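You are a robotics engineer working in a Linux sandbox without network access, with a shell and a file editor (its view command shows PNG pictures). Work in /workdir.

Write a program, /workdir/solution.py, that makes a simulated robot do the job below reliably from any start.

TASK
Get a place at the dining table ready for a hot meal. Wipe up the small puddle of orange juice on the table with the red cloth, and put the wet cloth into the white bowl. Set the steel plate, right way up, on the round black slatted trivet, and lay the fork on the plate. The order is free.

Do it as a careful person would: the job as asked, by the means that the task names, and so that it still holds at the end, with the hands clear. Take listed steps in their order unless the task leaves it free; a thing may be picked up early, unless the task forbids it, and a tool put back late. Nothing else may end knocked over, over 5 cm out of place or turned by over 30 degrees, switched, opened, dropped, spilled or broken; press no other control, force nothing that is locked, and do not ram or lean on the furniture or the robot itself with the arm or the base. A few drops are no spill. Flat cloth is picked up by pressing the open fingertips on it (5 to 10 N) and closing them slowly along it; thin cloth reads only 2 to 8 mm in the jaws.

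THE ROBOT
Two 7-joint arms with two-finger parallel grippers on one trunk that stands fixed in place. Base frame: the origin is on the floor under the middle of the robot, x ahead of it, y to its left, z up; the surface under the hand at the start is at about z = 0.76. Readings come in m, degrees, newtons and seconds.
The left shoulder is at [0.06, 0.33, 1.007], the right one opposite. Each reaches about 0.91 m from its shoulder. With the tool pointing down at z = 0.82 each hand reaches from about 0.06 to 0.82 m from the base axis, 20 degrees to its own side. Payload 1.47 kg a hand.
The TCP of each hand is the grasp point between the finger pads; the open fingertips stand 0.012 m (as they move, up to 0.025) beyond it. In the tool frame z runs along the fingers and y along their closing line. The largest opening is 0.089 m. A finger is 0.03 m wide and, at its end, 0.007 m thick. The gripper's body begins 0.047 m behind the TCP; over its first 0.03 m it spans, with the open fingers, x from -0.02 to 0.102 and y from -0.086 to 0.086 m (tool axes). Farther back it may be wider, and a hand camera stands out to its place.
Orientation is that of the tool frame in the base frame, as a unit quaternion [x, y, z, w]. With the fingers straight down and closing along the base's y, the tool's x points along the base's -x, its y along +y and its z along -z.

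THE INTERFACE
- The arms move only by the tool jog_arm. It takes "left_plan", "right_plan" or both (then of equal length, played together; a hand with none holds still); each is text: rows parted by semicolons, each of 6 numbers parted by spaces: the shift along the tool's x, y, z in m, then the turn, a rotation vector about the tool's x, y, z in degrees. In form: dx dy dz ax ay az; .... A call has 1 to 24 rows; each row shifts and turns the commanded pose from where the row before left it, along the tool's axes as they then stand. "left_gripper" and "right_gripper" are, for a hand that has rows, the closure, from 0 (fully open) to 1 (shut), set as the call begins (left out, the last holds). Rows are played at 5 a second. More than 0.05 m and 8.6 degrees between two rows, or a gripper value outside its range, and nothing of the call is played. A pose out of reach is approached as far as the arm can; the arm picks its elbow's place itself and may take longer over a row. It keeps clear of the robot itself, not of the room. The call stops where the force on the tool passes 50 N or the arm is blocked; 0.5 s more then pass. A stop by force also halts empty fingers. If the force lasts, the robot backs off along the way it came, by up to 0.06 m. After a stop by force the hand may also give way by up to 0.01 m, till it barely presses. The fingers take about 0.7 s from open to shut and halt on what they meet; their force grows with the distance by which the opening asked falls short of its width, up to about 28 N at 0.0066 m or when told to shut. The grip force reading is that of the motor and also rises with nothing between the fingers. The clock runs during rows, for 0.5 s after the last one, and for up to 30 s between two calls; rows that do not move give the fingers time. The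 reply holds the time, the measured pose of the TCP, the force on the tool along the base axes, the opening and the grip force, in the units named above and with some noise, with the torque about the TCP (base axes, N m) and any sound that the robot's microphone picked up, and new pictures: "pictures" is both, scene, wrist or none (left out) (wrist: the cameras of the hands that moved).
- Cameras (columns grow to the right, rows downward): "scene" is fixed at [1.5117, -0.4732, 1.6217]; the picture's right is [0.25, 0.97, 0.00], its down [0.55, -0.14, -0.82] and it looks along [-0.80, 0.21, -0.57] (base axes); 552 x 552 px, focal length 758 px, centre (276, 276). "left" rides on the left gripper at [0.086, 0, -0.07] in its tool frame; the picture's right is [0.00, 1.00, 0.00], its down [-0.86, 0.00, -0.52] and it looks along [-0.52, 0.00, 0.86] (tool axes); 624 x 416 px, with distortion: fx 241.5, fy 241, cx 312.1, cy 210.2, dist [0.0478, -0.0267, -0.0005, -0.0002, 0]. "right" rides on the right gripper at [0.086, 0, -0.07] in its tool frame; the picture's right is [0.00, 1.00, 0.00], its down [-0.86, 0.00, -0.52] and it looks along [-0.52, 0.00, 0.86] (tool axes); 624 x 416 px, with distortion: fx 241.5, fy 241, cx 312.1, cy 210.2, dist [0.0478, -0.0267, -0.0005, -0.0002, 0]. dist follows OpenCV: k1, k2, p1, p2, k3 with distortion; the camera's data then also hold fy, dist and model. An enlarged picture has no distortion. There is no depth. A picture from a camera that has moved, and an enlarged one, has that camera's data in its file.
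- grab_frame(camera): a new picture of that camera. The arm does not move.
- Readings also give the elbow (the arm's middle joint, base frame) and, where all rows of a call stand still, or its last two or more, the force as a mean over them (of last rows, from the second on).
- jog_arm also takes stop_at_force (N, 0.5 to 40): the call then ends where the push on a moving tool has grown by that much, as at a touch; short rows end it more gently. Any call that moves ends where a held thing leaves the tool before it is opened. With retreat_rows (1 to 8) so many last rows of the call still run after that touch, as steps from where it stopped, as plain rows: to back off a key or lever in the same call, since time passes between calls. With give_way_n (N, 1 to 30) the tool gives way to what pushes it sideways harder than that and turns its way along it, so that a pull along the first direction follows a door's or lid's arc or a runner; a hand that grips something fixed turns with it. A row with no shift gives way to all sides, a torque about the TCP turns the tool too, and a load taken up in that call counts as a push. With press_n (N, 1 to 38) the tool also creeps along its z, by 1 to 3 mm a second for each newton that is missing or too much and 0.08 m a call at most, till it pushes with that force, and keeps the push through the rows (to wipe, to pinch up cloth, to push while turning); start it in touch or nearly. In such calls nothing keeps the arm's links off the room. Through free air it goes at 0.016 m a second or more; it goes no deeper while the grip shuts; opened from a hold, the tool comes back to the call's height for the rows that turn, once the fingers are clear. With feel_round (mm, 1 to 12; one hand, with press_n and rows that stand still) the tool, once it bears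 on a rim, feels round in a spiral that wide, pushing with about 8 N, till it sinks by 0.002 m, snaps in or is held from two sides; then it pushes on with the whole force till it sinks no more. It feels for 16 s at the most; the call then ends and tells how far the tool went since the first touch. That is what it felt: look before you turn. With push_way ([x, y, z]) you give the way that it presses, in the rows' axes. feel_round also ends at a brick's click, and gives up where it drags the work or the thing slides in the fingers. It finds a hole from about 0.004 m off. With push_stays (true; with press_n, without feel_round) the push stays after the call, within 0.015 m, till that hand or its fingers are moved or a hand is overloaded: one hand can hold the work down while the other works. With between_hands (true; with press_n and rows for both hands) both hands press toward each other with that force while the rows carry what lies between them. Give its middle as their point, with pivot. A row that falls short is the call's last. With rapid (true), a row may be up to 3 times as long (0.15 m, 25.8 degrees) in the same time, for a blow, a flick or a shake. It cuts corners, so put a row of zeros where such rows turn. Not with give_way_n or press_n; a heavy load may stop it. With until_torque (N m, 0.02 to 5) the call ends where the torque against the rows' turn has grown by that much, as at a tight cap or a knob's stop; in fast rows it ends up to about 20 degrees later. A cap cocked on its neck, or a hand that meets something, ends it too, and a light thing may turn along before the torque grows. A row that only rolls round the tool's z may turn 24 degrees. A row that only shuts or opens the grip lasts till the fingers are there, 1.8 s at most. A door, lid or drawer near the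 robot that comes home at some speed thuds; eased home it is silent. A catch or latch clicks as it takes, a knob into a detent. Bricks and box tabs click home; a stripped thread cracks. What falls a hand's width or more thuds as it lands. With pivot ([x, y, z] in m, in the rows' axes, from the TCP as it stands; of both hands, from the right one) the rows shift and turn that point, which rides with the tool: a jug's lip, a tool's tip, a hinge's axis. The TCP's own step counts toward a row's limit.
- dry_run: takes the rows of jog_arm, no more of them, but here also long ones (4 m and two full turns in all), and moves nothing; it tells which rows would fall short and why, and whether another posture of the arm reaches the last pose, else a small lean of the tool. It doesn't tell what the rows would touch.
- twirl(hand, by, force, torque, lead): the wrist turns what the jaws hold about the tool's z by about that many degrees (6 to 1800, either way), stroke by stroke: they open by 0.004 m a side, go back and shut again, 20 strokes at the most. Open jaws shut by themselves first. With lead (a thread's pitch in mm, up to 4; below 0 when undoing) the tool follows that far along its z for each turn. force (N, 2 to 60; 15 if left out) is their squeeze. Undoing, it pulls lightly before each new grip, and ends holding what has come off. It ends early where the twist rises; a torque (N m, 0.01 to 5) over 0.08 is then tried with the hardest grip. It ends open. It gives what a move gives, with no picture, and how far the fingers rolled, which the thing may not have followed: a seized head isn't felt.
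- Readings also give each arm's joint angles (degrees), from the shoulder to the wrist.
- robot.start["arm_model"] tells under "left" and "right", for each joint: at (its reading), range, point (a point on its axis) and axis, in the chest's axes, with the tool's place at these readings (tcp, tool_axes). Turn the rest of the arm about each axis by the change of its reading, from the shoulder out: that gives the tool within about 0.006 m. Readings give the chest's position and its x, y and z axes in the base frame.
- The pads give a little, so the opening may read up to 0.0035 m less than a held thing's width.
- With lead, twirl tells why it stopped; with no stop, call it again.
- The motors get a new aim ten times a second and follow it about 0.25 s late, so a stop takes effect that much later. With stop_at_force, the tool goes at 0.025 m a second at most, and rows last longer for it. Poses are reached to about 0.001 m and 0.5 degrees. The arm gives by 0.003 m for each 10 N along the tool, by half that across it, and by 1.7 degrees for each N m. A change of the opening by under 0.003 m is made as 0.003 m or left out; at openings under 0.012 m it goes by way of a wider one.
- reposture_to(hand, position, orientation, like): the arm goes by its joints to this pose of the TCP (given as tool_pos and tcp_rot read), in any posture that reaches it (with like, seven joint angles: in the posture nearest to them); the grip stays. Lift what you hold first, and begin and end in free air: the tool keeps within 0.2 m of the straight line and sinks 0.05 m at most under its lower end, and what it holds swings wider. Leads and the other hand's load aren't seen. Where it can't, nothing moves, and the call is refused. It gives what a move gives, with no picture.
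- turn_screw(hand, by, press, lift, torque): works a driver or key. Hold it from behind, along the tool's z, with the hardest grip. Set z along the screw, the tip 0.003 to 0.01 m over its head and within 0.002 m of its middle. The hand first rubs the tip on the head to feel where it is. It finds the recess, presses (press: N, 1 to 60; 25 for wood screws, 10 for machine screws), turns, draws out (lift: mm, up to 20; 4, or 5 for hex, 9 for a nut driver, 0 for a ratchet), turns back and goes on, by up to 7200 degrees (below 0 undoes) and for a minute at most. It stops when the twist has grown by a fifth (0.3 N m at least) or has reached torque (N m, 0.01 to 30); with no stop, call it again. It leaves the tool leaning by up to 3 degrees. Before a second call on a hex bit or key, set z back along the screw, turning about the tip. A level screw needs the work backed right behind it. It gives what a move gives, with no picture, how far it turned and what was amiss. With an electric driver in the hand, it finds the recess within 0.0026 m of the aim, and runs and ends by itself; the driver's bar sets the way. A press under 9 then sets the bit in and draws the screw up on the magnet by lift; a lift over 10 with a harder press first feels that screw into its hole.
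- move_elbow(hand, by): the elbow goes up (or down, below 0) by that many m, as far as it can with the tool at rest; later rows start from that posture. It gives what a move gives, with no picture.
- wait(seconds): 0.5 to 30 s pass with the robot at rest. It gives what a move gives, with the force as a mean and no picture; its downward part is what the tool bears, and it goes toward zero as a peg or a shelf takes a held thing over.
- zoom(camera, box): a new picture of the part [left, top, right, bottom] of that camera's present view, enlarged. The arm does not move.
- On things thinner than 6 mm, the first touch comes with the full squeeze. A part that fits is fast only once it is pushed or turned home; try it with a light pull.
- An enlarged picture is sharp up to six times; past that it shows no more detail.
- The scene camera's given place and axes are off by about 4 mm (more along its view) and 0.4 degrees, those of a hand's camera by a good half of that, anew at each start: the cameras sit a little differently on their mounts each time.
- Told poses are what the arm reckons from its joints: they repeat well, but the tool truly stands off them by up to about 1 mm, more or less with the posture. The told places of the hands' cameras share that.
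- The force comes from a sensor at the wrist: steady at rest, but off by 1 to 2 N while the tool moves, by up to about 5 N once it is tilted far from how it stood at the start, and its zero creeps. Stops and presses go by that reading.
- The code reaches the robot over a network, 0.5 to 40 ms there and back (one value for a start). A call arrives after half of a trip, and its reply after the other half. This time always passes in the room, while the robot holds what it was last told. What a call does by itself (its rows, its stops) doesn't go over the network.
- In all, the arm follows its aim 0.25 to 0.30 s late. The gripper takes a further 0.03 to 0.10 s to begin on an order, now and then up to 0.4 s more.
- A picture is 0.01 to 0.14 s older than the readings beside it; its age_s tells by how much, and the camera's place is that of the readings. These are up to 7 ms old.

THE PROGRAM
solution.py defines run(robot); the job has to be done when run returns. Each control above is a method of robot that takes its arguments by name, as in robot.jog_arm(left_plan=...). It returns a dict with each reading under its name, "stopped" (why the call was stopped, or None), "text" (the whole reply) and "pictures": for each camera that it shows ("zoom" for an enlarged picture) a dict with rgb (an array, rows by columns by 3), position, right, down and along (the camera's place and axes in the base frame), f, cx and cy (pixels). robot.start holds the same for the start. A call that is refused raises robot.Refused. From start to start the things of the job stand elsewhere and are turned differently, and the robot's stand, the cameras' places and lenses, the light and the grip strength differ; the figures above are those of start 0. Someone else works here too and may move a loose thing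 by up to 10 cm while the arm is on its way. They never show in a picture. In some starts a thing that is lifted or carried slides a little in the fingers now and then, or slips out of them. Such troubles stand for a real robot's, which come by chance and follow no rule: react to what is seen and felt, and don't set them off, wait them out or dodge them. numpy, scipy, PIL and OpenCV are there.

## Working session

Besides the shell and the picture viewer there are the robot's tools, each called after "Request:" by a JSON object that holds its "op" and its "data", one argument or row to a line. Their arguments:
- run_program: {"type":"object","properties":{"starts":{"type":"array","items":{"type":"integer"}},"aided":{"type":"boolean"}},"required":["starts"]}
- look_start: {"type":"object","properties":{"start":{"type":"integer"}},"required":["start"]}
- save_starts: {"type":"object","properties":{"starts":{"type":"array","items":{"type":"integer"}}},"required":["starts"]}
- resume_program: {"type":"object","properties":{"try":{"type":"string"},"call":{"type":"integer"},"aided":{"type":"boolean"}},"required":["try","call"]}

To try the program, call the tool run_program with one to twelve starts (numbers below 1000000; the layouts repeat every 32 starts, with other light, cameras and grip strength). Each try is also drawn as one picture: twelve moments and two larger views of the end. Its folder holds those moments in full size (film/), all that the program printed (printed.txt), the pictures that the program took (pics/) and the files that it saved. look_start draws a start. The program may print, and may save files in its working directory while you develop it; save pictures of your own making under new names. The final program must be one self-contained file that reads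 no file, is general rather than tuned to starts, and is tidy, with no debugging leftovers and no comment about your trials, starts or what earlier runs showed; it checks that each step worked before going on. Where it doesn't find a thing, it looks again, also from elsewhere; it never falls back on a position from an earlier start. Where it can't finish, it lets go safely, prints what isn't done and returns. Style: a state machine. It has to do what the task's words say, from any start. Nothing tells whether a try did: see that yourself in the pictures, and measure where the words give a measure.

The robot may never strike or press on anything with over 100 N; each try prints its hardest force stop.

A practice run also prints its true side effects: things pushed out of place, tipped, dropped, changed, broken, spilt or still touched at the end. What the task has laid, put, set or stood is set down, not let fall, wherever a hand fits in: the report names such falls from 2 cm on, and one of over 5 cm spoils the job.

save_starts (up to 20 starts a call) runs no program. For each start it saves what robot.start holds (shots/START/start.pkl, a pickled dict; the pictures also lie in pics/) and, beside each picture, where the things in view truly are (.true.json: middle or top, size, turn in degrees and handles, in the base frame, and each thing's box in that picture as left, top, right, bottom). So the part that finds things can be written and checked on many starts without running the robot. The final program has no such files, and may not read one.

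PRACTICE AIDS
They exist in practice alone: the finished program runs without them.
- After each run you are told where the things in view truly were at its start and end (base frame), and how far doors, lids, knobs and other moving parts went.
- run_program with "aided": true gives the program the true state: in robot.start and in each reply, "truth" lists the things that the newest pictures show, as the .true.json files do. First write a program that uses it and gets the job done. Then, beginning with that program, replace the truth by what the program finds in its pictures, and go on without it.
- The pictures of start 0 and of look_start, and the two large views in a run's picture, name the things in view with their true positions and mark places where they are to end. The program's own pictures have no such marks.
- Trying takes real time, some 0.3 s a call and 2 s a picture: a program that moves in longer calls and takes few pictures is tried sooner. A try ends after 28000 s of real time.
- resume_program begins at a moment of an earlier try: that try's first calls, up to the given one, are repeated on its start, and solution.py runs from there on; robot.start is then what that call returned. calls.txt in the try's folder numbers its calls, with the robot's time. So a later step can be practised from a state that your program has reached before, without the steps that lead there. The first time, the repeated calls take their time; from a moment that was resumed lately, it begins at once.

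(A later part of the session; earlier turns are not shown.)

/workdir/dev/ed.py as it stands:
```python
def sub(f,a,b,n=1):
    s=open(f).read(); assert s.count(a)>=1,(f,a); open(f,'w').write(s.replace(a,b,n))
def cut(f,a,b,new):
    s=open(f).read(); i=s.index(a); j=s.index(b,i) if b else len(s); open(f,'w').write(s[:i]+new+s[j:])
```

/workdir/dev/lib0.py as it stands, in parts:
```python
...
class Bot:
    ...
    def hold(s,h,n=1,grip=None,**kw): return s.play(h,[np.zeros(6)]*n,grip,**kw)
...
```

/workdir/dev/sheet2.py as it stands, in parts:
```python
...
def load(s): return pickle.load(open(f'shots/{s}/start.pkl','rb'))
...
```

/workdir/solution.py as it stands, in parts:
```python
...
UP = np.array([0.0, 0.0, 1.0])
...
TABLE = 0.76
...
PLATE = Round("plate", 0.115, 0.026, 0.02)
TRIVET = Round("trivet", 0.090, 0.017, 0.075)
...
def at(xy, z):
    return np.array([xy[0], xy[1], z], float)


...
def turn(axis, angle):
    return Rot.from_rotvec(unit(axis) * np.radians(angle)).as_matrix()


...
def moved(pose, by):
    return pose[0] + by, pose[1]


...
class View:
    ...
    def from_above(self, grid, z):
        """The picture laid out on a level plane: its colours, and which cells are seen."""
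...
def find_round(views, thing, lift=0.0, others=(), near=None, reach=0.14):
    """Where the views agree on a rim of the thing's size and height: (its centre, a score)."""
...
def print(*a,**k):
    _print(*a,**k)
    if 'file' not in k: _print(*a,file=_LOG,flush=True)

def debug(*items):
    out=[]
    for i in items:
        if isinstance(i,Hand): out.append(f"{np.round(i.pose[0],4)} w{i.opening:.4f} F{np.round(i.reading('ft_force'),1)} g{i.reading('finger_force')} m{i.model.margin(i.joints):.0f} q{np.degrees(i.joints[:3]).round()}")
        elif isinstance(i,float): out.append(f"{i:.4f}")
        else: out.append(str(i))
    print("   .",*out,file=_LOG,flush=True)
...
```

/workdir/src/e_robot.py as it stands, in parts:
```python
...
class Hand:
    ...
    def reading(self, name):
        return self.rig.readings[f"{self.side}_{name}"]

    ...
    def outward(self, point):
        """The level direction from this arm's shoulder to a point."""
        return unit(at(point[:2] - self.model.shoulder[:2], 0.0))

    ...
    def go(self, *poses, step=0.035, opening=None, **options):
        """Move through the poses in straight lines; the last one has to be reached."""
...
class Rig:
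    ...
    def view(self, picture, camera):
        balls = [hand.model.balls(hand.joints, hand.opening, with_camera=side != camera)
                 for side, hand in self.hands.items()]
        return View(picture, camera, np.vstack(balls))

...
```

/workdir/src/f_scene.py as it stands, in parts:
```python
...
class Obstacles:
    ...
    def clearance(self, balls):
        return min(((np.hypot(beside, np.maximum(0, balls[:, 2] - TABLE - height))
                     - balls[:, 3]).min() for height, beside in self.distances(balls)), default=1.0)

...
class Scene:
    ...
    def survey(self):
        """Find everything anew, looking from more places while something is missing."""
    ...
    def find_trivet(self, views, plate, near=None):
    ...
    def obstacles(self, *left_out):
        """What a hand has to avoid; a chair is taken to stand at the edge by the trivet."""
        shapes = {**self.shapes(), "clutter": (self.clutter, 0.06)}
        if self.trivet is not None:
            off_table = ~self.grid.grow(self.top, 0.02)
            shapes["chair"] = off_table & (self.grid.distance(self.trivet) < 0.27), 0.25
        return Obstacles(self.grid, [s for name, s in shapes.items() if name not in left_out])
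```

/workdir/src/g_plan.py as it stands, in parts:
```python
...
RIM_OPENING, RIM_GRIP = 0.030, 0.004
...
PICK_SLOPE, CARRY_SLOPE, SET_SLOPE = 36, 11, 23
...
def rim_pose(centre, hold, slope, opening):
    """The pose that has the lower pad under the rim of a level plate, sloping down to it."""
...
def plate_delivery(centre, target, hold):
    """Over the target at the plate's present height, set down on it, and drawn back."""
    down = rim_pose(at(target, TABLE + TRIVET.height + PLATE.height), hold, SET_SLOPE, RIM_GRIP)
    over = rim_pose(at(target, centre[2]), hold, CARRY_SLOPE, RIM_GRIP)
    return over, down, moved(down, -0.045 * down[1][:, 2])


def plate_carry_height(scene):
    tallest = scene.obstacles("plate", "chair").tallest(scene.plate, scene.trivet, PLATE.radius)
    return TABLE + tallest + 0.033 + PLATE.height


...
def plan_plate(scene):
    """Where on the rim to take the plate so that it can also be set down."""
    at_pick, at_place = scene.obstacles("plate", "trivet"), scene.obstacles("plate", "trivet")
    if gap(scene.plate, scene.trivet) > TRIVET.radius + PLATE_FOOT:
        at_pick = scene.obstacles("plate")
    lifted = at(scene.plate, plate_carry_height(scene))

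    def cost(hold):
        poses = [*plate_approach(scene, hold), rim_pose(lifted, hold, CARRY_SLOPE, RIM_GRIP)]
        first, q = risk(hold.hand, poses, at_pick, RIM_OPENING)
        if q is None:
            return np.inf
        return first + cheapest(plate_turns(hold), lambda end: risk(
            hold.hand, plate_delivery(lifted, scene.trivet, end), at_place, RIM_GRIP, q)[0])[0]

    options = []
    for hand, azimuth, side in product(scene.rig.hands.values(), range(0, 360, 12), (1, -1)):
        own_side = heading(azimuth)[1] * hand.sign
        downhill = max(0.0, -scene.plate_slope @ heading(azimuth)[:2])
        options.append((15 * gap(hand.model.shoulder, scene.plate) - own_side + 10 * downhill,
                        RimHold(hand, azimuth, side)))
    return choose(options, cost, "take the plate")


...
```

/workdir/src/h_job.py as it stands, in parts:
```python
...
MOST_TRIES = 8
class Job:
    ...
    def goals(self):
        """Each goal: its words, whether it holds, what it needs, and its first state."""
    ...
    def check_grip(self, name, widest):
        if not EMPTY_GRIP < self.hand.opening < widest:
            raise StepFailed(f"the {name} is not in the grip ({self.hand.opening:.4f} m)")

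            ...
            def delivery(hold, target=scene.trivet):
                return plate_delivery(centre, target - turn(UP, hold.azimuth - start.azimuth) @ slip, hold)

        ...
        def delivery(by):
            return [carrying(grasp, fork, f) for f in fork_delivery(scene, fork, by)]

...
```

```bash
cd /workdir && cat src/h_job.py src/z_debug.py; sh dev/log.sh 026 "still|TRUTH"
```

```text
# ---------------------------------------------------------------- the state machine

MOST_TRIES = 8


class Job:
    """Each state is a method that returns the next one.

    survey -> take_plate -> set_plate -> survey
    survey -> take_fork -> lay_fork -> survey
    survey -> take_cloth -> wipe -> stow_cloth -> survey
    survey -> finish; a step that fails leads through let_go back to survey.
    """

    def __init__(self, robot):
        self.rig = Rig(robot)
        self.scene = Scene(self.rig)
        self.tries = Counter()
        self.hand = None        # the hand at work
        self.hold = None        # how it holds its load, or None

    def run(self):
        state = self.survey
        while state is not None:
            print(f"{self.rig.readings['time']:6.1f} s  {state.__name__}")
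            try:
                state = state()
            except StepFailed as failure:
                print(f"{'':10}{failure}")
                self.tries["failures"] += 1
                state = self.let_go

    def goals(self):
        """Each goal: its words, whether it holds, what it needs, and its first state."""
        s = self.scene
        level_plate = None if s.plate_slope.any() else s.plate
        return (("the plate is not on the trivet", s.plate_on_trivet, (s.plate, s.trivet), self.take_plate),
                ("the fork is not on the plate", s.fork_on_plate, (level_plate, s.fork), self.take_fork),
                ("the puddle is not wiped up", s.table_dry, (s.cloth, s.puddle), self.take_cloth),
                ("the cloth is not in the bowl", s.cloth_in_bowl, (s.cloth, s.bowl), self.take_cloth))

    def survey(self):
        if self.tries["failures"] > 4 * MOST_TRIES:
            return self.finish
        self.scene.survey()
        report(self)
        for words, holds, needs, state in self.goals():
            if not holds and all(n is not None for n in needs) and self.tries[words] < MOST_TRIES:
                self.tries[words] += 1
                return state
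        return self.finish

    def finish(self):
        with suppress(StepFailed):
            self.rig.park()
        undone = [words for words, holds, _, _ in self.goals() if not holds]
        print("Not done: " + "; ".join(undone) + "." if undone else "The place is ready.")

    def let_go(self):
        """Set down whatever is held, and draw the hand back."""
        hand = self.hand
        if isinstance(self.hold, ForkHold):
            self.scene.fork_hint = at(hand.pose[0], TABLE)
        if hand is not None:
            with suppress(StepFailed):
                if self.hold is not None and hand.opening > EMPTY_GRIP:
                    hand.feel(self.way_down(), force=5)
            with suppress(StepFailed):
                hand.grip(max(hand.opening + 0.012, 0.02))
                hand.shift(-0.05 * hand.pose[1][:, 2], step=0.015)
        self.hand = self.hold = None
        return self.survey

    def way_down(self):
        """The pose that would rest the hand's load on the table right below it."""
        if isinstance(self.hold, RimHold):
            centre = at(self.held_plate(), TABLE + PLATE.height)
            return rim_pose(centre, self.hold, PICK_SLOPE, RIM_GRIP)
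        p, R = self.hand.pose
        return at(p, TABLE + (0.02 if isinstance(self.hold, ForkHold) else 0.10)), R

    def check_grip(self, name, widest):
        if not EMPTY_GRIP < self.hand.opening < widest:
            raise StepFailed(f"the {name} is not in the grip ({self.hand.opening:.4f} m)")

    # ------------------------------------------------------------ plate

    def take_plate(self):
        scene, hold = self.scene, plan_plate(self.scene)
        hand = self.hand = hold.hand
        planned = scene.plate
        debug("hold", hand.side, hold[1:])
        hand.travel(*plate_approach(scene, hold)[0], opening=RIM_OPENING)
        scene.find_plate(self.rig.look_all(), near=planned)
        debug("plate", scene.plate, scene.trivet)
        if scene.plate is None or gap(scene.plate, planned) > 0.025:
            raise StepFailed("the plate is no longer where it was")
        hover, beside, astride = plate_approach(scene, hold)
        if hand.feel(hover, beside, force=6):
            raise StepFailed("something is in the way beside the plate")
        hand.feel(astride, force=6)
        debug("astride", hand)
        p, R = hand.pose
        hand.go((p - 0.004 * UP, R), opening=0.014, step=0.002)
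        hand.grip(0.0)
        debug("shut", hand)
        self.check_grip("plate", 0.022)
        self.hold = hold
        hand.go(rim_pose(at(scene.plate, plate_carry_height(scene)), hold, CARRY_SLOPE, RIM_GRIP), step=0.008)
        debug("lifted", hand)
        self.check_grip("plate", 0.016)
        return self.set_plate

    def held_plate(self):
        """Where the plate's centre should be, going by the pose of the hand."""
        return self.hand.pose[0] - rim_pose(np.zeros(3), self.hold, CARRY_SLOPE, RIM_GRIP)[0]

    def watch_plate(self):
        """Look at the held plate and the trivet: the plate's centre, its slip, and its droop."""
        scene, hand, hold = self.scene, self.hand, self.hold
        self.check_grip("plate", 0.016)
        centre, views = self.held_plate(), self.rig.look_all()
        seen, tilt, score = fit_held_plate(views, centre, heading(hold.azimuth))
        if score < 0.3:
            raise StepFailed("the plate does not sit in the grip as it should")
        found = scene.find_trivet(views, seen, near=scene.trivet)
        debug("held", centre, seen, tilt, score, found, scene.trivet, hand)
        droop = (PLATE.radius + PLATE_FOOT) * np.sin(np.radians(tilt))
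        return centre, at(seen - centre, 0.0), droop

    def set_plate(self):
        """Carry the plate over in short legs, looking before each, and set it down."""
        scene, hand = self.scene, self.hand
        for _ in range(6):
            centre, slip, droop = self.watch_plate()
            scene.plate = at(centre + slip, TABLE + PLATE.height)
            centre[2] = plate_carry_height(scene) + max(0.0, droop - 0.02)
            obstacles, start = scene.obstacles("plate", "trivet"), self.hold

            def delivery(hold, target=scene.trivet):
                return plate_delivery(centre, target - turn(UP, hold.azimuth - start.azimuth) @ slip, hold)

            end = choose(plate_turns(start), lambda hold: risk(
                hand, delivery(hold), obstacles, RIM_GRIP, hand.joints)[0], "the trivet")
            distance = gap(scene.plate, scene.trivet)
            part = 1 - 0.2 / distance if distance > 0.26 else 1.0
            self.hold = start._replace(azimuth=start.azimuth + part * (end.azimuth - start.azimuth))
            hand.go(rim_pose(centre, start, CARRY_SLOPE, RIM_GRIP),
                    delivery(self.hold, scene.plate + part * (scene.trivet - scene.plate))[0], step=0.02)
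            if distance < 0.02:
                break
        self.check_grip("plate", 0.016)
        carried = hand.push_from_below
        hand.feel(moved(delivery(end)[1], -0.003 * UP), force=12)
        debug("down", delivery(end)[1][0], hand, carried)
        if hand.push_from_below < carried + 1.0:
            raise StepFailed("the plate has not met the trivet")
        p, R = hand.pose
        upper = R[:, 1] * np.sign(R[2, 1])
        hand.go((p + 0.003 * upper, R), opening=0.021, step=0.001)
        self.hold = None
        debug("open", hand)
        hand.shift(-0.045 * R[:, 2], step=0.01)
        return self.survey

    # ------------------------------------------------------------ fork

    def take_fork(self):
        scene = self.scene
        scene.inspect_fork()
        if scene.fork is None:
            raise StepFailed("the fork is no longer where it was")
        hand, hold = plan_fork(scene)
        self.hand, fork = hand, scene.fork
        debug("fork", fork, hand.side, hold)
        grasp = fork_grasp(fork, hold)
        hand.travel(*moved(grasp, 0.07 * UP), opening=FORK_OPENING)
        seen, score = fit_fork(self.rig.look(hand.side), [fork.centre], fork.angle, scene.plate,
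                               roll=fork.roll)
        debug("hover", seen, score)
        if score < 0.25 or gap(seen.centre, fork.centre) > 0.025:
            raise StepFailed("the fork is no longer where it was")
        if score > 0.45:
            fork, grasp = seen, fork_grasp(seen, hold)
        hand.go(moved(grasp, 0.025 * UP))
        hand.feel(moved(grasp, -0.005 * UP), force=3)
        debug("touch", grasp[0], hand)
        hand.grip(0.018)
        hand.feel(moved(grasp, -0.006 * UP), force=3, step=0.002)
        debug("touch", grasp[0], hand)
        hand.grip(0.0)
        debug("shut", hand)
        self.check_grip("fork", 0.018)
        self.hold = ForkHold(fork, hand.pose)
        hand.go(*[carrying(self.hold.grasp, fork, f) for f in fork_lift(scene, fork)], step=0.02)
        debug("lifted", hand)
        self.check_grip("fork", 0.018)
        return self.lay_fork

    def lay_fork(self):
        """Bring the fork over the plate, see that the plate is still there, and lay it down."""
        scene, hand, (fork, grasp) = self.scene, self.hand, self.hold

        def delivery(by):
            return [carrying(grasp, fork, f) for f in fork_delivery(scene, fork, by)]

        for _ in range(3):
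            obstacles, planned = scene.obstacles("fork", "plate", "trivet"), scene.plate
            over, laid = delivery(choose(fork_turns(), lambda by: risk(
                hand, delivery(by), obstacles, 0.02, hand.joints)[0], "the plate"))
            hand.go(over, step=0.025)
            self.check_grip("fork", 0.018)
            scene.find_plate(self.rig.look_all(), near=planned)
            debug("plate", planned, scene.plate)
            if scene.plate is None:
                raise StepFailed("the plate is no longer where it was")
            if gap(scene.plate, planned) < 0.012:
                break
        hand.feel(moved(laid, 0.015 * UP), moved(laid, -0.02 * UP), force=3)
        debug("laid", laid[0], hand)
        hand.grip(0.022)
        scene.fork_hint, self.hold = scene.plate, None
        hand.shift(0.05 * UP, step=0.015)
        return self.survey

    # ------------------------------------------------------------ cloth

    def take_cloth(self):
        scene = self.scene
        places = [scene.cloth.centre] + [p for p in (scene.bowl,) if p is not None]
        hand = self.hand = min(self.rig.hands.values(),
                               key=lambda h: max(gap(h.model.shoulder, p) for p in places))
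        view = self.rig.look_closely(at(scene.cloth.centre, TABLE), 0.36)
        found = view and find_cloth(view, Grid.around(scene.cloth.centre, 0.3, 0.003))
        debug("cloth", scene.cloth.centre, found and (found[0].centre, found[0].area, found[1]))
        if found and found[1] > 0.7:
            scene.cloth = found[0]
        grasp = plan_cloth(scene, hand)
        hand.travel(*moved(grasp, 0.1 * UP), opening=CLOTH_OPENING)
        hand.go(moved(grasp, 0.045 * UP))
        hand.feel(moved(grasp, -0.012 * UP), force=5)
        debug("touch", grasp[0], hand)
        if not scene.cloth_at_bowl and not scene.cloth_unmoved(self.rig.look_all()):
            raise StepFailed("the cloth is no longer where it was")
        hand.shift(0.003 * UP)
        for opening in (0.05, 0.03, 0.015, 0.0):
            hand.grip(opening, rows=1)
            debug("shut", hand)
        self.check_grip("cloth", 0.04)
        hang = 0.05 + np.linalg.norm(scene.cloth.points - grasp[0][:2], axis=1).max()
        self.hold = ClothHold(hang)
        p, R = hand.pose
        hand.go((p + 0.1 * UP, R), (p + hang * UP - 0.05 * hand.outward(p), R), step=0.025)
        debug("lifted", hang, hand)
        self.check_grip("cloth", 0.04)
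        return self.stow_cloth if scene.table_dry or scene.puddle is None else self.wipe

    def wipe(self):
        scene, hand, hang = self.scene, self.hand, self.hold.hang
        for _ in range(4):
            above, first, *strokes = plan_wipe(scene, hand, hang)
            hand.go(above, moved(first, 0.05 * UP))
            self.check_grip("cloth", 0.04)
            hand.feel(moved(first, -0.005 * UP), force=3)
            debug("touch", first[0], hand)
            height = hand.pose[0][2]
            hand.go(*[(at(p, height), R) for p, R in strokes], step=0.02, press_n=4,
                    push_way=(first[1].T @ -UP).tolist())
            debug("wiped", hand)
            hand.shift(hang * UP)
            self.check_grip("cloth", 0.04)
            if scene.bowl is not None:
                hand.go(plan_stow(scene, hand, hang)[0])
            scene.check_spill(self.rig.look_all())
            debug("dry", scene.table_dry, scene.puddle.centre, scene.puddle.area)
            if scene.table_dry:
                break
        return self.stow_cloth

    def stow_cloth(self):
        scene, hand, hang = self.scene, self.hand, self.hold.hang
        if scene.bowl is None:
            raise StepFailed("there is no bowl for the cloth")
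        above, planned = plan_stow(scene, hand, hang)[0], scene.bowl
        for back in (0.0, 0.08):
            hand.go(moved(above, -back * hand.outward(planned)))
            scene.find_bowl(self.rig.look_all(), near=planned)
            debug("bowl", scene.bowl)
            if scene.bowl is not None:
                break
        else:
            raise StepFailed("the bowl is no longer where it was")
        above, down = plan_stow(scene, hand, hang)
        hand.go(above, moved(down, 0.04 * UP), step=0.02)
        self.check_grip("cloth", 0.04)
        hand.feel(down, force=3)
        debug("down", down[0], hand)
        hand.grip(0.05)
        self.hold = None
        hand.shift(0.12 * UP, step=0.02)
        return self.survey


def run(robot):
    Job(robot).run()


_LOG=open('log.txt','w')
_print=print
def print(*a,**k):
    _print(*a,**k)
    if 'file' not in k: _print(*a,file=_LOG,flush=True)

def debug(*items):
    out=[]
    for i in items:
        if isinstance(i,Hand): out.append(f"{np.round(i.pose[0],4)} w{i.opening:.4f} F{np.round(i.reading('ft_force'),1)} g{i.reading('finger_force')} m{i.model.margin(i.joints):.0f} q{np.degrees(i.joints[:3]).round()}")
        elif isinstance(i,float): out.append(f"{i:.4f}")
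        else: out.append(str(i))
    print("   .",*out,file=_LOG,flush=True)
np.set_printoptions(precision=3,suppress=True)

def report(job):
    s=job.scene
    debug('plate',s.plate,'trivet',s.trivet,'bowl',s.bowl,'fork',s.fork and (s.fork.centre,round(s.fork.angle)),'cloth',s.cloth and (s.cloth.centre,round(s.cloth.area,4)),'puddle',s.puddle and (s.puddle.centre,round(s.puddle.area,5)),'dry',s.table_dry,'in',s.cloth_in_bowl)


import pickle
_BALLS=[]
_view=Rig.view
def _logged_view(self,picture,camera):
    v=_view(self,picture,camera); _BALLS.append((camera,v.balls)); pickle.dump(_BALLS,open('balls.pkl','wb')); return v
Rig.view=_logged_view
== 026_start1
 . TRUTH [('cereal bowl', [0.65, -0.29, 0.794], -90.0, 0), ('steel plate', [0.405, -0.147, 0.774], 127.0, 0), ('trivet', [0.37, 0.17, 0.769], -90.0, 0), ('fork', [0.653, 0.099, 0.771], 170.0, 0)]
 . TRUTH [('cereal bowl', [0.65, -0.29, 0.794], -90.0, 0), ('steel plate', [0.385, 0.036, 0.784], 127.0, 9), ('trivet', [0.37, 0.17, 0.769], -90.0, 0), ('fork', [0.653, 0.099, 0.771], 170.0, 0)]
 . TRUTH [('cereal bowl', [0.65, -0.29, 0.794], -90.0, 0), ('steel plate', [0.377, 0.17, 0.792], 127.0, 0), ('trivet', [0.37, 0.17, 0.769], -90.0, 0), ('fork', [0.653, 0.099, 0.771], 170.0, 0)]
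 . TRUTH [('cereal bowl', [0.65, -0.29, 0.794], -90.0, 0), ('steel plate', [0.375, 0.174, 0.792], 127.0, 0), ('trivet', [0.37, 0.17, 0.769], -90.0, 0), ('fork', [0.38, 0.156, 0.801], 110.0, 10)]
 . still 0.9858 [1.0, 1.0, 0.97] [708 34 592]
 . TRUTH [('cereal bowl', [0.65, -0.29, 0.794], -90.0, 0), ('steel plate', [0.375, 0.174, 0.792], 127.0, 0), ('trivet', [0.37, 0.17, 0.769], -90.0, 0), ('fork', [0.38, 0.156, 0.801], 110.0, 10)]
== 026_start12
 . TRUTH [('cereal bowl', [0.65, -0.29, 0.794], -90.0, 0), ('steel plate', [0.396, -0.166, 0.774], 10.0, 0), ('trivet', [0.37, 0.17, 0.769], -90.0, 0), ('fork', [0.726, 0.062, 0.771], 4.0, 0)]
 . TRUTH [('cereal bowl', [0.65, -0.29, 0.794], -90.0, 0), ('steel plate', [0.376, 0.084, 0.792], 12.0, 0), ('trivet', [0.37, 0.17, 0.769], -90.0, 0), ('fork', [0.726, 0.062, 0.771], 4.0, 0)]
 . TRUTH [('cereal bowl', [0.65, -0.29, 0.794], -90.0, 0), ('steel plate', [0.367, 0.174, 0.792], 11.0, 0), ('trivet', [0.37, 0.17, 0.769], -90.0, 0), ('fork', [0.726, 0.062, 0.771], 4.0, 0)]
 . TRUTH [('cereal bowl', [0.65, -0.29, 0.794], -90.0, 0), ('steel plate', [0.368, 0.173, 0.792], 11.0, 0), ('trivet', [0.37, 0.17, 0.769], -90.0, 0), ('fork', [0.369, 0.181, 0.805], -85.0, 6)]
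 . still 0.9878 [1.0, 1.0, 0.97] [709 48 636]
 . TRUTH [('cereal bowl', [0.65, -0.29, 0.794], -90.0, 0), ('steel plate', [0.368, 0.173, 0.792], 11.0, 0), ('trivet', [0.37, 0.17, 0.769], -90.0, 0), ('fork', [0.369, 0.181, 0.805], -85.0, 6)]
== 026_start13
 . TRUTH [('cereal bowl', [0.65, -0.29, 0.794], -90.0, 0), ('steel plate', [0.423, -0.149, 0.774], -144.0, 0), ('trivet', [0.37, 0.17, 0.769], -90.0, 0), ('fork', [0.584, 0.103, 0.771], -164.0, 0)]
 . TRUTH [('cereal bowl', [0.65, -0.29, 0.794], -90.0, 0), ('steel plate', [0.399, 0.071, 0.789], -144.0, 13), ('trivet', [0.37, 0.17, 0.769], -90.0, 0), ('fork', [0.584, 0.103, 0.771], -164.0, 0)]
 . TRUTH [('cereal bowl', [0.65, -0.29, 0.794], -90.0, 0), ('steel plate', [0.372, 0.176, 0.792], -144.0, 0), ('trivet', [0.37, 0.17, 0.769], -90.0, 0), ('fork', [0.584, 0.103, 0.771], -164.0, 0)]
 . TRUTH [('cereal bowl', [0.65, -0.29, 0.794], -90.0, 0), ('steel plate', [0.372, 0.176, 0.792], -144.0, 0), ('trivet', [0.37, 0.17, 0.769], -90.0, 0), ('fork', [0.39, 0.18, 0.801], -164.0, 10)]
 . still 0.9948 [1.0, 1.0, 0.99] [723 71 550]
 . TRUTH [('cereal bowl', [0.65, -0.29, 0.794], -90.0, 0), ('steel plate', [0.372, 0.176, 0.792], -144.0, 0), ('trivet', [0.37, 0.17, 0.769], -90.0, 0), ('fork', [0.39, 0.18, 0.801], -164.0, 10)]
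== 026_start22
 . TRUTH [('cereal bowl', [0.65, -0.29, 0.794], -90.0, 0), ('steel plate', [0.387, -0.145, 0.774], 9.0, 0), ('trivet', [0.37, 0.17, 0.769], -90.0, 0), ('fork', [0.73, 0.117, 0.771], -22.0, 0)]
 . TRUTH [('cereal bowl', [0.65, -0.29, 0.794], -90.0, 0), ('steel plate', [0.38, -0.053, 0.774], 4.0, 0), ('trivet', [0.37, 0.17, 0.769], -90.0, 0), ('fork', [0.73, 0.117, 0.771], -22.0, 0)]
 . TRUTH [('cereal bowl', [0.65, -0.29, 0.794], -90.0, 0), ('steel plate', [0.374, 0.172, 0.792], 5.0, 0), ('trivet', [0.37, 0.17, 0.769], -90.0, 0), ('fork', [0.73, 0.117, 0.771], -22.0, 0)]
 . TRUTH [('cereal bowl', [0.65, -0.29, 0.794], -90.0, 0), ('steel plate', [0.374, 0.172, 0.792], 5.0, 0), ('trivet', [0.37, 0.17, 0.769], -90.0, 0), ('fork', [0.781, 0.092, 0.771], -27.0, 0)]
 . TRUTH [('cereal bowl', [0.65, -0.29, 0.794], -90.0, 0), ('steel plate', [0.375, 0.172, 0.792], 5.0, 0), ('trivet', [0.37, 0.17, 0.769], -90.0, 0), ('fork', [0.364, 0.156, 0.801], 62.0, 10)]
 . still 0.9992 [1.0, 1.0, 1.0] [676 37 582]
 . TRUTH [('cereal bowl', [0.65, -0.29, 0.794], -90.0, 0), ('steel plate', [0.375, 0.172, 0.792], 5.0, 0), ('trivet', [0.37, 0.17, 0.769], -90.0, 0), ('fork', [0.364, 0.156, 0.801], 62.0, 10)]
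== 026_start28
 . TRUTH [('cereal bowl', [0.396, -0.452, 0.794], -135.0, 0), ('steel plate', [0.303, -0.217, 0.774], 75.0, 0), ('trivet', [0.523, 0.071, 0.769], -135.0, 0), ('fork', [0.743, -0.281, 0.771], 126.0, 0)
 . TRUTH [('cereal bowl', [0.396, -0.452, 0.794], -135.0, 0), ('steel plate', [0.424, -0.076, 0.774], 75.0, 0), ('trivet', [0.523, 0.071, 0.769], -135.0, 0), ('fork', [0.743, -0.281, 0.771], 126.0, 0)
 . TRUTH [('cereal bowl', [0.396, -0.452, 0.794], -135.0, 0), ('steel plate', [0.524, 0.072, 0.792], 76.0, 0), ('fork', [0.743, -0.281, 0.771], 126.0, 0)]
 . TRUTH [('cereal bowl', [0.396, -0.452, 0.794], -135.0, 0), ('steel plate', [0.524, 0.072, 0.792], 76.0, 0), ('fork', [0.814, -0.311, 0.771], 124.0, 0)]
 . TRUTH [('cereal bowl', [0.396, -0.452, 0.794], -135.0, 0), ('steel plate', [0.524, 0.072, 0.792], 76.0, 0), ('trivet', [0.523, 0.071, 0.769], -135.0, 0), ('fork', [0.542, 0.081, 0.801], -161.0, 10)
 . still 0.9977 [1.0, 0.0, 1.0] [568 0 304]
 . TRUTH [('cereal bowl', [0.396, -0.452, 0.794], -135.0, 0), ('steel plate', [0.524, 0.072, 0.792], 76.0, 0), ('trivet', [0.523, 0.071, 0.769], -135.0, 0), ('fork', [0.542, 0.081, 0.801], -161.0, 10)
== 026_start30
 . TRUTH [('cereal bowl', [0.396, -0.452, 0.794], -135.0, 0), ('steel plate', [0.306, -0.201, 0.774], -35.0, 0), ('trivet', [0.523, 0.071, 0.769], -135.0, 0), ('fork', [0.54, -0.231, 0.771], 34.0, 0)]
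 . TRUTH [('cereal bowl', [0.396, -0.452, 0.794], -135.0, 0), ('steel plate', [0.35, -0.162, 0.774], -36.0, 0), ('trivet', [0.523, 0.071, 0.769], -135.0, 0), ('fork', [0.54, -0.231, 0.771], 34.0, 0)]
 . TRUTH [('cereal bowl', [0.396, -0.452, 0.794], -135.0, 0), ('steel plate', [0.528, 0.081, 0.792], -40.0, 0), ('trivet', [0.523, 0.071, 0.769], -135.0, 0), ('fork', [0.54, -0.231, 0.771], 34.0, 0)]
 . TRUTH [('cereal bowl', [0.396, -0.452, 0.794], -135.0, 0), ('steel plate', [0.528, 0.081, 0.792], -40.0, 0), ('trivet', [0.523, 0.071, 0.769], -135.0, 0), ('fork', [0.525, -0.325, 0.771], 32.0, 0)]
 . TRUTH [('cereal bowl', [0.396, -0.452, 0.794], -135.0, 0), ('steel plate', [0.528, 0.082, 0.792], -40.0, 0), ('trivet', [0.523, 0.071, 0.769], -135.0, 0), ('fork', [0.513, 0.07, 0.801], 34.0, 10)]
 . still 0.9861 [0.98, 0.0, 1.0] [543 0 104]
 . TRUTH [('cereal bowl', [0.396, -0.452, 0.794], -135.0, 0), ('steel plate', [0.528, 0.082, 0.792], -40.0, 0), ('trivet', [0.523, 0.071, 0.769], -135.0, 0), ('fork', [0.513, 0.07, 0.801], 34.0, 10)]
== 026_start5
 . TRUTH [('cereal bowl', [0.396, -0.452, 0.794], -135.0, 0), ('steel plate', [0.347, -0.12, 0.774], -135.0, 0), ('trivet', [0.523, 0.071, 0.769], -135.0, 0), ('fork', [0.526, -0.16, 0.771], -139.0, 0
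 . TRUTH [('cereal bowl', [0.396, -0.452, 0.794], -135.0, 0), ('steel plate', [0.493, 0.032, 0.792], -136.0, 0), ('trivet', [0.523, 0.071, 0.769], -135.0, 0), ('fork', [0.526, -0.16, 0.771], -139.0, 0
 . TRUTH [('cereal bowl', [0.396, -0.452, 0.794], -135.0, 0), ('steel plate', [0.528, 0.083, 0.792], -135.0, 0), ('trivet', [0.523, 0.071, 0.769], -135.0, 0), ('fork', [0.526, -0.16, 0.771], -139.0, 0
 . TRUTH [('cereal bowl', [0.396, -0.452, 0.794], -135.0, 0), ('steel plate', [0.527, 0.082, 0.792], -135.0, 0), ('trivet', [0.523, 0.071, 0.769], -135.0, 0), ('fork', [0.542, 0.096, 0.801], -139.0, 1
 . still 0.9900 [1.0, 0.0, 0.98] [548 0 552]
 . TRUTH [('cereal bowl', [0.396, -0.452, 0.794], -135.0, 0), ('steel plate', [0.527, 0.082, 0.792], -135.0, 0), ('trivet', [0.523, 0.071, 0.769], -135.0, 0), ('fork', [0.542, 0.096, 0.801], -139.0, 1
== 026_start7
 . TRUTH [('cereal bowl', [0.65, -0.24, 0.794], -90.0, 0), ('steel plate', [0.413, -0.126, 0.774], -132.0, 0), ('trivet', [0.37, 0.22, 0.769], -90.0, 0), ('fork', [0.572, 0.168, 0.771], -13.0, 0)]
 . TRUTH [('cereal bowl', [0.65, -0.24, 0.794], -90.0, 0), ('steel plate', [0.381, 0.119, 0.789], -133.0, 13), ('trivet', [0.37, 0.22, 0.769], -90.0, 0), ('fork', [0.572, 0.168, 0.771], -13.0, 0)]
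 . TRUTH [('cereal bowl', [0.65, -0.24, 0.794], -90.0, 0), ('steel plate', [0.371, 0.212, 0.792], -133.0, 0), ('trivet', [0.37, 0.22, 0.769], -90.0, 0), ('fork', [0.572, 0.168, 0.771], -13.0, 0)]
 . TRUTH [('cereal bowl', [0.65, -0.24, 0.794], -90.0, 0), ('steel plate', [0.371, 0.212, 0.792], -133.0, 0), ('trivet', [0.37, 0.22, 0.769], -90.0, 0), ('fork', [0.363, 0.215, 0.805], -13.0, 7)]
 . still 0.9891 [1.0, 1.0, 0.97] [709 139 438]
 . TRUTH [('cereal bowl', [0.65, -0.24, 0.794], -90.0, 0), ('steel plate', [0.371, 0.212, 0.792], -133.0, 0), ('trivet', [0.37, 0.22, 0.769], -90.0, 0), ('fork', [0.363, 0.215, 0.805], -13.0, 7)]
```

```bash
cd /workdir && cp -r src dev/src_v4 && cat > dev/final.sh <<'EOF'
cd /workdir
cat src/[a-h]_*.py | grep -vE '^\s*(debug|report)\(' > solution.py
python3 - <<'PY'
import re
s=open('/workdir/solution.py').read()
s=re.sub(r'\n+(# -{20,})', r'\n\n\n\1', s)
open('/workdir/solution.py','w').write(s.rstrip('\n')+'\n')
PY
awk 'length>100{print FILENAME": "FNR": "length": "$0}' solution.py
python3 -c "import solution" && rm -rf __pycache__
python3 -m pyflakes solution.py 2>/dev/null
wc -l solution.py
EOF
sh dev/final.sh; python3 -m pycodestyle --version; python3 -m pyflakes --version; cat dev/ed.py
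```

```text
solution.py: 549: 107:         return trials[:, None, :3] + rim + beyond[:, None] * ((1 - np.cos(tilt)) * out - np.sin(tilt) * UP)
solution.py: 622: 104:     return np.column_stack([poses[:, :2], height])[:, None] + np.dstack([top.real, top.imag, side.imag])
solution.py: 706: 101:         return np.array(self.reading("tool_pos")), Rot.from_quat(self.reading("tcp_rot")).as_matrix()
solution.py: 999: 102:         rough, score = max((find_round(views, PLATE, lift, near=near) for lift in (0, TRIVET.height)),
solution.py: 1018: 106:         others = [(centre, thing.radius) for centre, thing in ((self.plate, PLATE), (self.trivet, TRIVET))
solution.py: 1053: 102:         rgb, seen = map(np.array, zip(*(view.from_above(self.grid, TABLE + 0.012) for view in views)))
solution.py: 1168: 101:         apart = np.linalg.norm(body[:, None, :3] - robot[:, :3], axis=-1) - body[:, 3:] - robot[:, 3]
solution.py: 1217: 101:     return [(0.012 * abs(by), hold._replace(azimuth=hold.azimuth + by)) for by in range(-90, 91, 15)]
solution.py: 1321: 101:         aim = (scene.bowl if in_bowl else cloth.centre)[:2] - nearer * hand.outward(cloth.centre)[:2]
solution.py: 1336: 104:         length, width = (np.abs((puddle.points - puddle.centre) @ v[:2]).max() for v in (along, across))
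solution.py: 1340: 102:         options.append((abs(by - 180) / 200 + (lean / 30) ** 2, [moved(poses[0], hang * UP)] + poses))
solution.py: 1391: 108:         return (("the plate is not on the trivet", s.plate_on_trivet, (s.plate, s.trivet), self.take_plate),
solution.py: 1392: 105:                 ("the fork is not on the plate", s.fork_on_plate, (level_plate, s.fork), self.take_fork),
solution.py: 1394: 102:                 ("the cloth is not in the bowl", s.cloth_in_bowl, (s.cloth, s.bowl), self.take_cloth))
solution.py: 1458: 110:         hand.go(rim_pose(at(scene.plate, plate_carry_height(scene)), hold, CARRY_SLOPE, RIM_GRIP), step=0.008)
solution.py: 1488: 107:                 return plate_delivery(centre, target - turn(UP, hold.azimuth - start.azimuth) @ slip, hold)
solution.py: 1496: 105:                     delivery(self.hold, scene.plate + part * (scene.trivet - scene.plate))[0], step=0.02)
1633 solution.py
def sub(f,a,b,n=1):
    s=open(f).read(); assert s.count(a)>=1,(f,a); open(f,'w').write(s.replace(a,b,n))
def cut(f,a,b,new):
    s=open(f).read(); i=s.index(a); j=s.index(b,i) if b else len(s); open(f,'w').write(s[:i]+new+s[j:])
python3.13: No module named pycodestyle
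python3.13: No module named pyflakes
```

```bash
cd /workdir && cat > /tmp/e1.py <<'EOF'
exec(open('dev/ed.py').read())
sub('src/c_outline.py','''        return trials[:, None, :3] + rim + beyond[:, None] * ((1 - np.cos(tilt)) * out - np.sin(tilt) * UP)
''','''        sag = (1 - np.cos(tilt)) * out - np.sin(tilt) * UP
        return trials[:, None, :3] + rim + beyond[:, None] * sag
''')
sub('src/d_fork.py','''    return np.column_stack([poses[:, :2], height])[:, None] + np.dstack([top.real, top.imag, side.imag])
''','''    centres = np.column_stack([poses[:, :2], height])
    return centres[:, None] + np.dstack([top.real, top.imag, side.imag])
''')
sub('src/e_robot.py','''        return np.array(self.reading("tool_pos")), Rot.from_quat(self.reading("tcp_rot")).as_matrix()
''','''        axes = Rot.from_quat(self.reading("tcp_rot")).as_matrix()
        return np.array(self.reading("tool_pos")), axes
''')
sub('src/f_scene.py','''        rough, score = max((find_round(views, PLATE, lift, near=near) for lift in (0, TRIVET.height)),
                           key=lambda found: found[1])
''','''        found = [find_round(views, PLATE, lift, near=near) for lift in (0, TRIVET.height)]
        rough, score = max(found, key=lambda each: each[1])
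''')
sub('src/f_scene.py','''        others = [(centre, thing.radius) for centre, thing in ((self.plate, PLATE), (self.trivet, TRIVET))
                  if centre is not None]
''','''        rounds = (self.plate, PLATE.radius), (self.trivet, TRIVET.radius)
        others = [(centre, radius) for centre, radius in rounds if centre is not None]
''')
sub('src/f_scene.py','''        rgb, seen = map(np.array, zip(*(view.from_above(self.grid, TABLE + 0.012) for view in views)))
''','''        flat = [view.from_above(self.grid, TABLE + 0.012) for view in views]
        rgb, seen = map(np.array, zip(*flat))
''')
sub('src/g_plan.py','''        apart = np.linalg.norm(body[:, None, :3] - robot[:, :3], axis=-1) - body[:, 3:] - robot[:, 3]
        room = min(room, obstacles.clearance(body), apart.min(),
''','''        apart = np.linalg.norm(body[:, None, :3] - robot[:, :3], axis=-1)
        room = min(room, obstacles.clearance(body), (apart - body[:, 3:] - robot[:, 3]).min(),
''')
sub('src/g_plan.py','''    return [(0.012 * abs(by), hold._replace(azimuth=hold.azimuth + by)) for by in range(-90, 91, 15)]
''','''    return [(0.012 * abs(by), hold._replace(azimuth=hold.azimuth + by))
            for by in range(-90, 91, 15)]
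''')
sub('src/g_plan.py','''    options = []
    for nearer, lean in product((0.0, 0.03, 0.06, 0.09), (0, 15, 28, 36, 44, 52)):
        aim = (scene.bowl if in_bowl else cloth.centre)[:2] - nearer * hand.outward(cloth.centre)[:2]
''','''    middle, options = (scene.bowl if in_bowl else cloth.centre)[:2], []
    for nearer, lean in product((0.0, 0.03, 0.06, 0.09), (0, 15, 28, 36, 44, 52)):
        aim = middle - nearer * hand.outward(cloth.centre)[:2]
''')
sub('src/g_plan.py','''        length, width = (np.abs((puddle.points - puddle.centre) @ v[:2]).max() for v in (along, across))
''','''        length, width = (np.abs((puddle.points - puddle.centre) @ way[:2]).max()
                         for way in (along, across))
''')
sub('src/g_plan.py','''        options.append((abs(by - 180) / 200 + (lean / 30) ** 2, [moved(poses[0], hang * UP)] + poses))
''','''        options.append((abs(by - 180) / 200 + (lean / 30) ** 2,
                        [moved(poses[0], hang * UP), *poses]))
''')
sub('src/g_plan.py','''    at_pick, at_place = scene.obstacles("plate", "trivet"), scene.obstacles("plate", "trivet")
''','''    at_pick = at_place = scene.obstacles("plate", "trivet")
''')
cut('src/h_job.py','    def goals(self):','    def survey(self):','''    def goals(self):
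        scene = self.scene
        level_plate = None if scene.plate_slope.any() else scene.plate
        return (Goal("the plate is not on the trivet", scene.plate_on_trivet,
                     (scene.plate, scene.trivet), self.take_plate),
                Goal("the fork is not on the plate", scene.fork_on_plate,
                     (level_plate, scene.fork), self.take_fork),
                Goal("the puddle is not wiped up", scene.table_dry,
                     (scene.cloth, scene.puddle), self.take_cloth),
                Goal("the cloth is not in the bowl", scene.cloth_in_bowl,
                     (scene.cloth, scene.bowl), self.take_cloth))

''')
sub('src/h_job.py','''        for words, holds, needs, state in self.goals():
            if not holds and all(n is not None for n in needs) and self.tries[words] < MOST_TRIES:
                self.tries[words] += 1
                return state
''','''        for goal in self.goals():
            found = all(thing is not None for thing in goal.needs)
            if not goal.holds and found and self.tries[goal.complaint] < MOST_TRIES:
                self.tries[goal.complaint] += 1
                return goal.first_state
''')
sub('src/h_job.py','''        undone = [words for words, holds, _, _ in self.goals() if not holds]
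''','''        undone = [goal.complaint for goal in self.goals() if not goal.holds]
''')
sub('src/h_job.py','''MOST_TRIES = 8
''','''MOST_TRIES = 8

Goal = namedtuple("Goal", "complaint holds needs first_state")
''')
sub('src/h_job.py','''        hand.go(rim_pose(at(scene.plate, plate_carry_height(scene)), hold, CARRY_SLOPE, RIM_GRIP), step=0.008)
''','''        lifted = at(scene.plate, plate_carry_height(scene))
        hand.go(rim_pose(lifted, hold, CARRY_SLOPE, RIM_GRIP), step=0.008)
''')
sub('src/h_job.py','''                return plate_delivery(centre, target - turn(UP, hold.azimuth - start.azimuth) @ slip, hold)
''','''                offset = turn(UP, hold.azimuth - start.azimuth) @ slip
                return plate_delivery(centre, target - offset, hold)
''')
sub('src/h_job.py','''            hand.go(rim_pose(centre, start, CARRY_SLOPE, RIM_GRIP),
                    delivery(self.hold, scene.plate + part * (scene.trivet - scene.plate))[0], step=0.02)
''','''            stop = scene.plate + part * (scene.trivet - scene.plate)
            hand.go(rim_pose(centre, start, CARRY_SLOPE, RIM_GRIP), delivery(self.hold, stop)[0],
                    step=0.02)
''')
sub('src/h_job.py','''        found = scene.find_trivet(views, seen, near=scene.trivet)
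        debug("held", centre, seen, tilt, score, found, scene.trivet, hand)
''','''        scene.find_trivet(views, seen, near=scene.trivet)
        debug("held", centre, seen, tilt, score, scene.trivet, hand)
''')
EOF
python3 /tmp/e1.py && sh dev/final.sh && cat > dev/unused.py <<'EOF'
import ast,re,collections
src=open('/workdir/solution.py').read(); t=ast.parse(src)
loads=collections.Counter()
for n in ast.walk(t):
    if isinstance(n,ast.Name) and isinstance(n.ctx,ast.Load): loads[n.id]+=1
    if isinstance(n,ast.Attribute) and isinstance(n.ctx,ast.Load): loads[n.attr]+=1
for n in ast.walk(t):
    if isinstance(n,(ast.FunctionDef,ast.ClassDef)) and not loads[n.name] and not n.name.startswith('__'): print('unused def',n.name)
    if isinstance(n,ast.Attribute) and isinstance(n.ctx,ast.Store) and not loads[n.attr]: print('unused attr',n.attr,n.lineno)
    if isinstance(n,(ast.Import,ast.ImportFrom)):
        for a in n.names:
            if not loads[a.asname or a.name]: print('unused import',a.name)
for n in t.body:
    if isinstance(n,ast.Assign):
        for x in ast.walk(n):
            if isinstance(x,ast.Name) and isinstance(x.ctx,ast.Store) and not loads[x.id]: print('unused const',x.id)
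for f in ast.walk(t):
    if isinstance(f,ast.FunctionDef):
        ld={x.id for x in ast.walk(f) if isinstance(x,ast.Name) and isinstance(x.ctx,ast.Load)}
        for x in ast.walk(f):
            if isinstance(x,ast.Name) and isinstance(x.ctx,ast.Store) and x.id not in ld and x.id!='_': print('unused local',f.name,x.id)
        for a in f.args.args:
            if a.arg not in ld and a.arg not in('self','cls'): print('unused arg',f.name,a.arg)
print([w for w in ('debug','truth','open(','pickle','TODO') if w in src])
EOF
python3 dev/unused.py; grep -n "#" solution.py | grep -v -- "-----"
```

```text
1649 solution.py
unused local watch_plate hand
[]
24:TRAVEL_HEIGHT = TABLE + 0.30                # above the chair backs
25:# How far the upper arm may dip and swing outward; the left one has a chair back to clear.
28:# "contrast" is the step in brightness at the rim; the trivet's tells it from a shadow.
224:        self.trust = 0.4 if white.min() > 250 else 1.0      # overexposure hides pale things
559:# The point under its middle, where its tines point, how far they point upward, and how far
560:# it is rolled onto its side.
697:        self.caution = 0.0      # narrows the shoulder's limits once the upper arm has met something
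1128:RIM_DEPTH = 0.027                       # how far the jaws reach over the plate's rim
1131:FORK_SPOTS = {-0.008: 0.0, -0.04: 1.5, -0.075: 4.0, 0.05: 5.0}   # from its middle: their cost
1135:ClothHold = namedtuple("ClothHold", "hang")     # how far the cloth may hang below the hand
1382:        self.hand = None        # the hand at work
1383:        self.hold = None        # how it holds its load, or None
```

```bash
cd /workdir && python3 - <<'EOF'
exec(open('dev/ed.py').read())
sub('src/h_job.py','''        scene, hand, hold = self.scene, self.hand, self.hold
        self.check_grip("plate", 0.016)
        centre, views''','''        scene, hold = self.scene, self.hold
        self.check_grip("plate", 0.016)
        centre, views''')
sub('src/h_job.py','debug("held", centre, seen, tilt, score, scene.trivet, hand)','debug("held", centre, seen, tilt, score, scene.trivet, self.hand)')
EOF
sh dev/final.sh; python3 dev/unused.py; ls shots | tr '\n' ' '; ls shots/0 shots/0/pics; python3 - <<'EOF'
import json,glob,collections
c=collections.Counter()
for f in glob.glob('/workdir/shots/*/pics/*scene*.true.json'):
    d=json.load(open(f))
    things=d if isinstance(d,list) else d.get('things',d)
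    for t in things:
        if 'plate' in str(t.get('name')): c[json.dumps({k:v for k,v in t.items() if k not in('middle','box','turn','turn_deg','top','handles','box_px')})[:200]]+=1
for k,v in c.most_common(5): print(v,k)
EOF
```

```text
1649 solution.py
[]
0 1 10 100 101 102 103 104 105 106 107 108 109 11 110 111 112 113 114 115 116 117 118 119 12 13 14 15 16 17 18 19 2 20 21 22 23 24 25 26 27 28 29 3 30 31 4 5 6 7 8 9 shots/0:
pics
start.pkl

shots/0/pics:
000_left.json
000_left.png
000_left.true.json
000_right.json
000_right.png
000_right.true.json
000_scene.json
000_scene.png
000_scene.true.json
2 {"name": "steel plate", "centre": [0.396, -0.166, 0.774], "size": [0.23, 0.23, 0.027], "yaw": 10.0, "tilt": 0, "foot_top_z": [0.76, 0.787]}
2 {"name": "steel plate", "centre": [0.414, -0.243, 0.774], "size": [0.23, 0.23, 0.027], "yaw": 172.0, "tilt": 0, "foot_top_z": [0.76, 0.787]}
2 {"name": "steel plate", "centre": [0.431, -0.149, 0.774], "size": [0.23, 0.23, 0.027], "yaw": 36.0, "tilt": 0, "foot_top_z": [0.76, 0.787]}
2 {"name": "steel plate", "centre": [0.402, -0.21, 0.774], "size": [0.23, 0.23, 0.027], "yaw": 71.0, "tilt": 0, "foot_top_z": [0.76, 0.787]}
2 {"name": "steel plate", "centre": [0.384, -0.139, 0.774], "size": [0.23, 0.23, 0.027], "yaw": -9.0, "tilt": 0, "foot_top_z": [0.76, 0.787]}
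```

```bash
cd /workdir && python3 - <<'EOF'
import json,glob,collections
c=collections.Counter()
for f in glob.glob('/workdir/shots/*/pics/*scene*.true.json'):
    d=json.load(open(f))
    things=d if isinstance(d,list) else d.get('things',d)
    for t in things:
        if 'plate' in str(t.get('name')): c[(t['tilt'],tuple(t['size']),tuple(t['foot_top_z']))]+=1
print(c)
EOF
md5sum solution.py; cp solution.py dev/final_1.py
```

```text
Counter({(0, (0.23, 0.23, 0.027), (0.76, 0.787)): 52})
67d87f822eb2f960fb3b6c57ffa2ceea  solution.py
```

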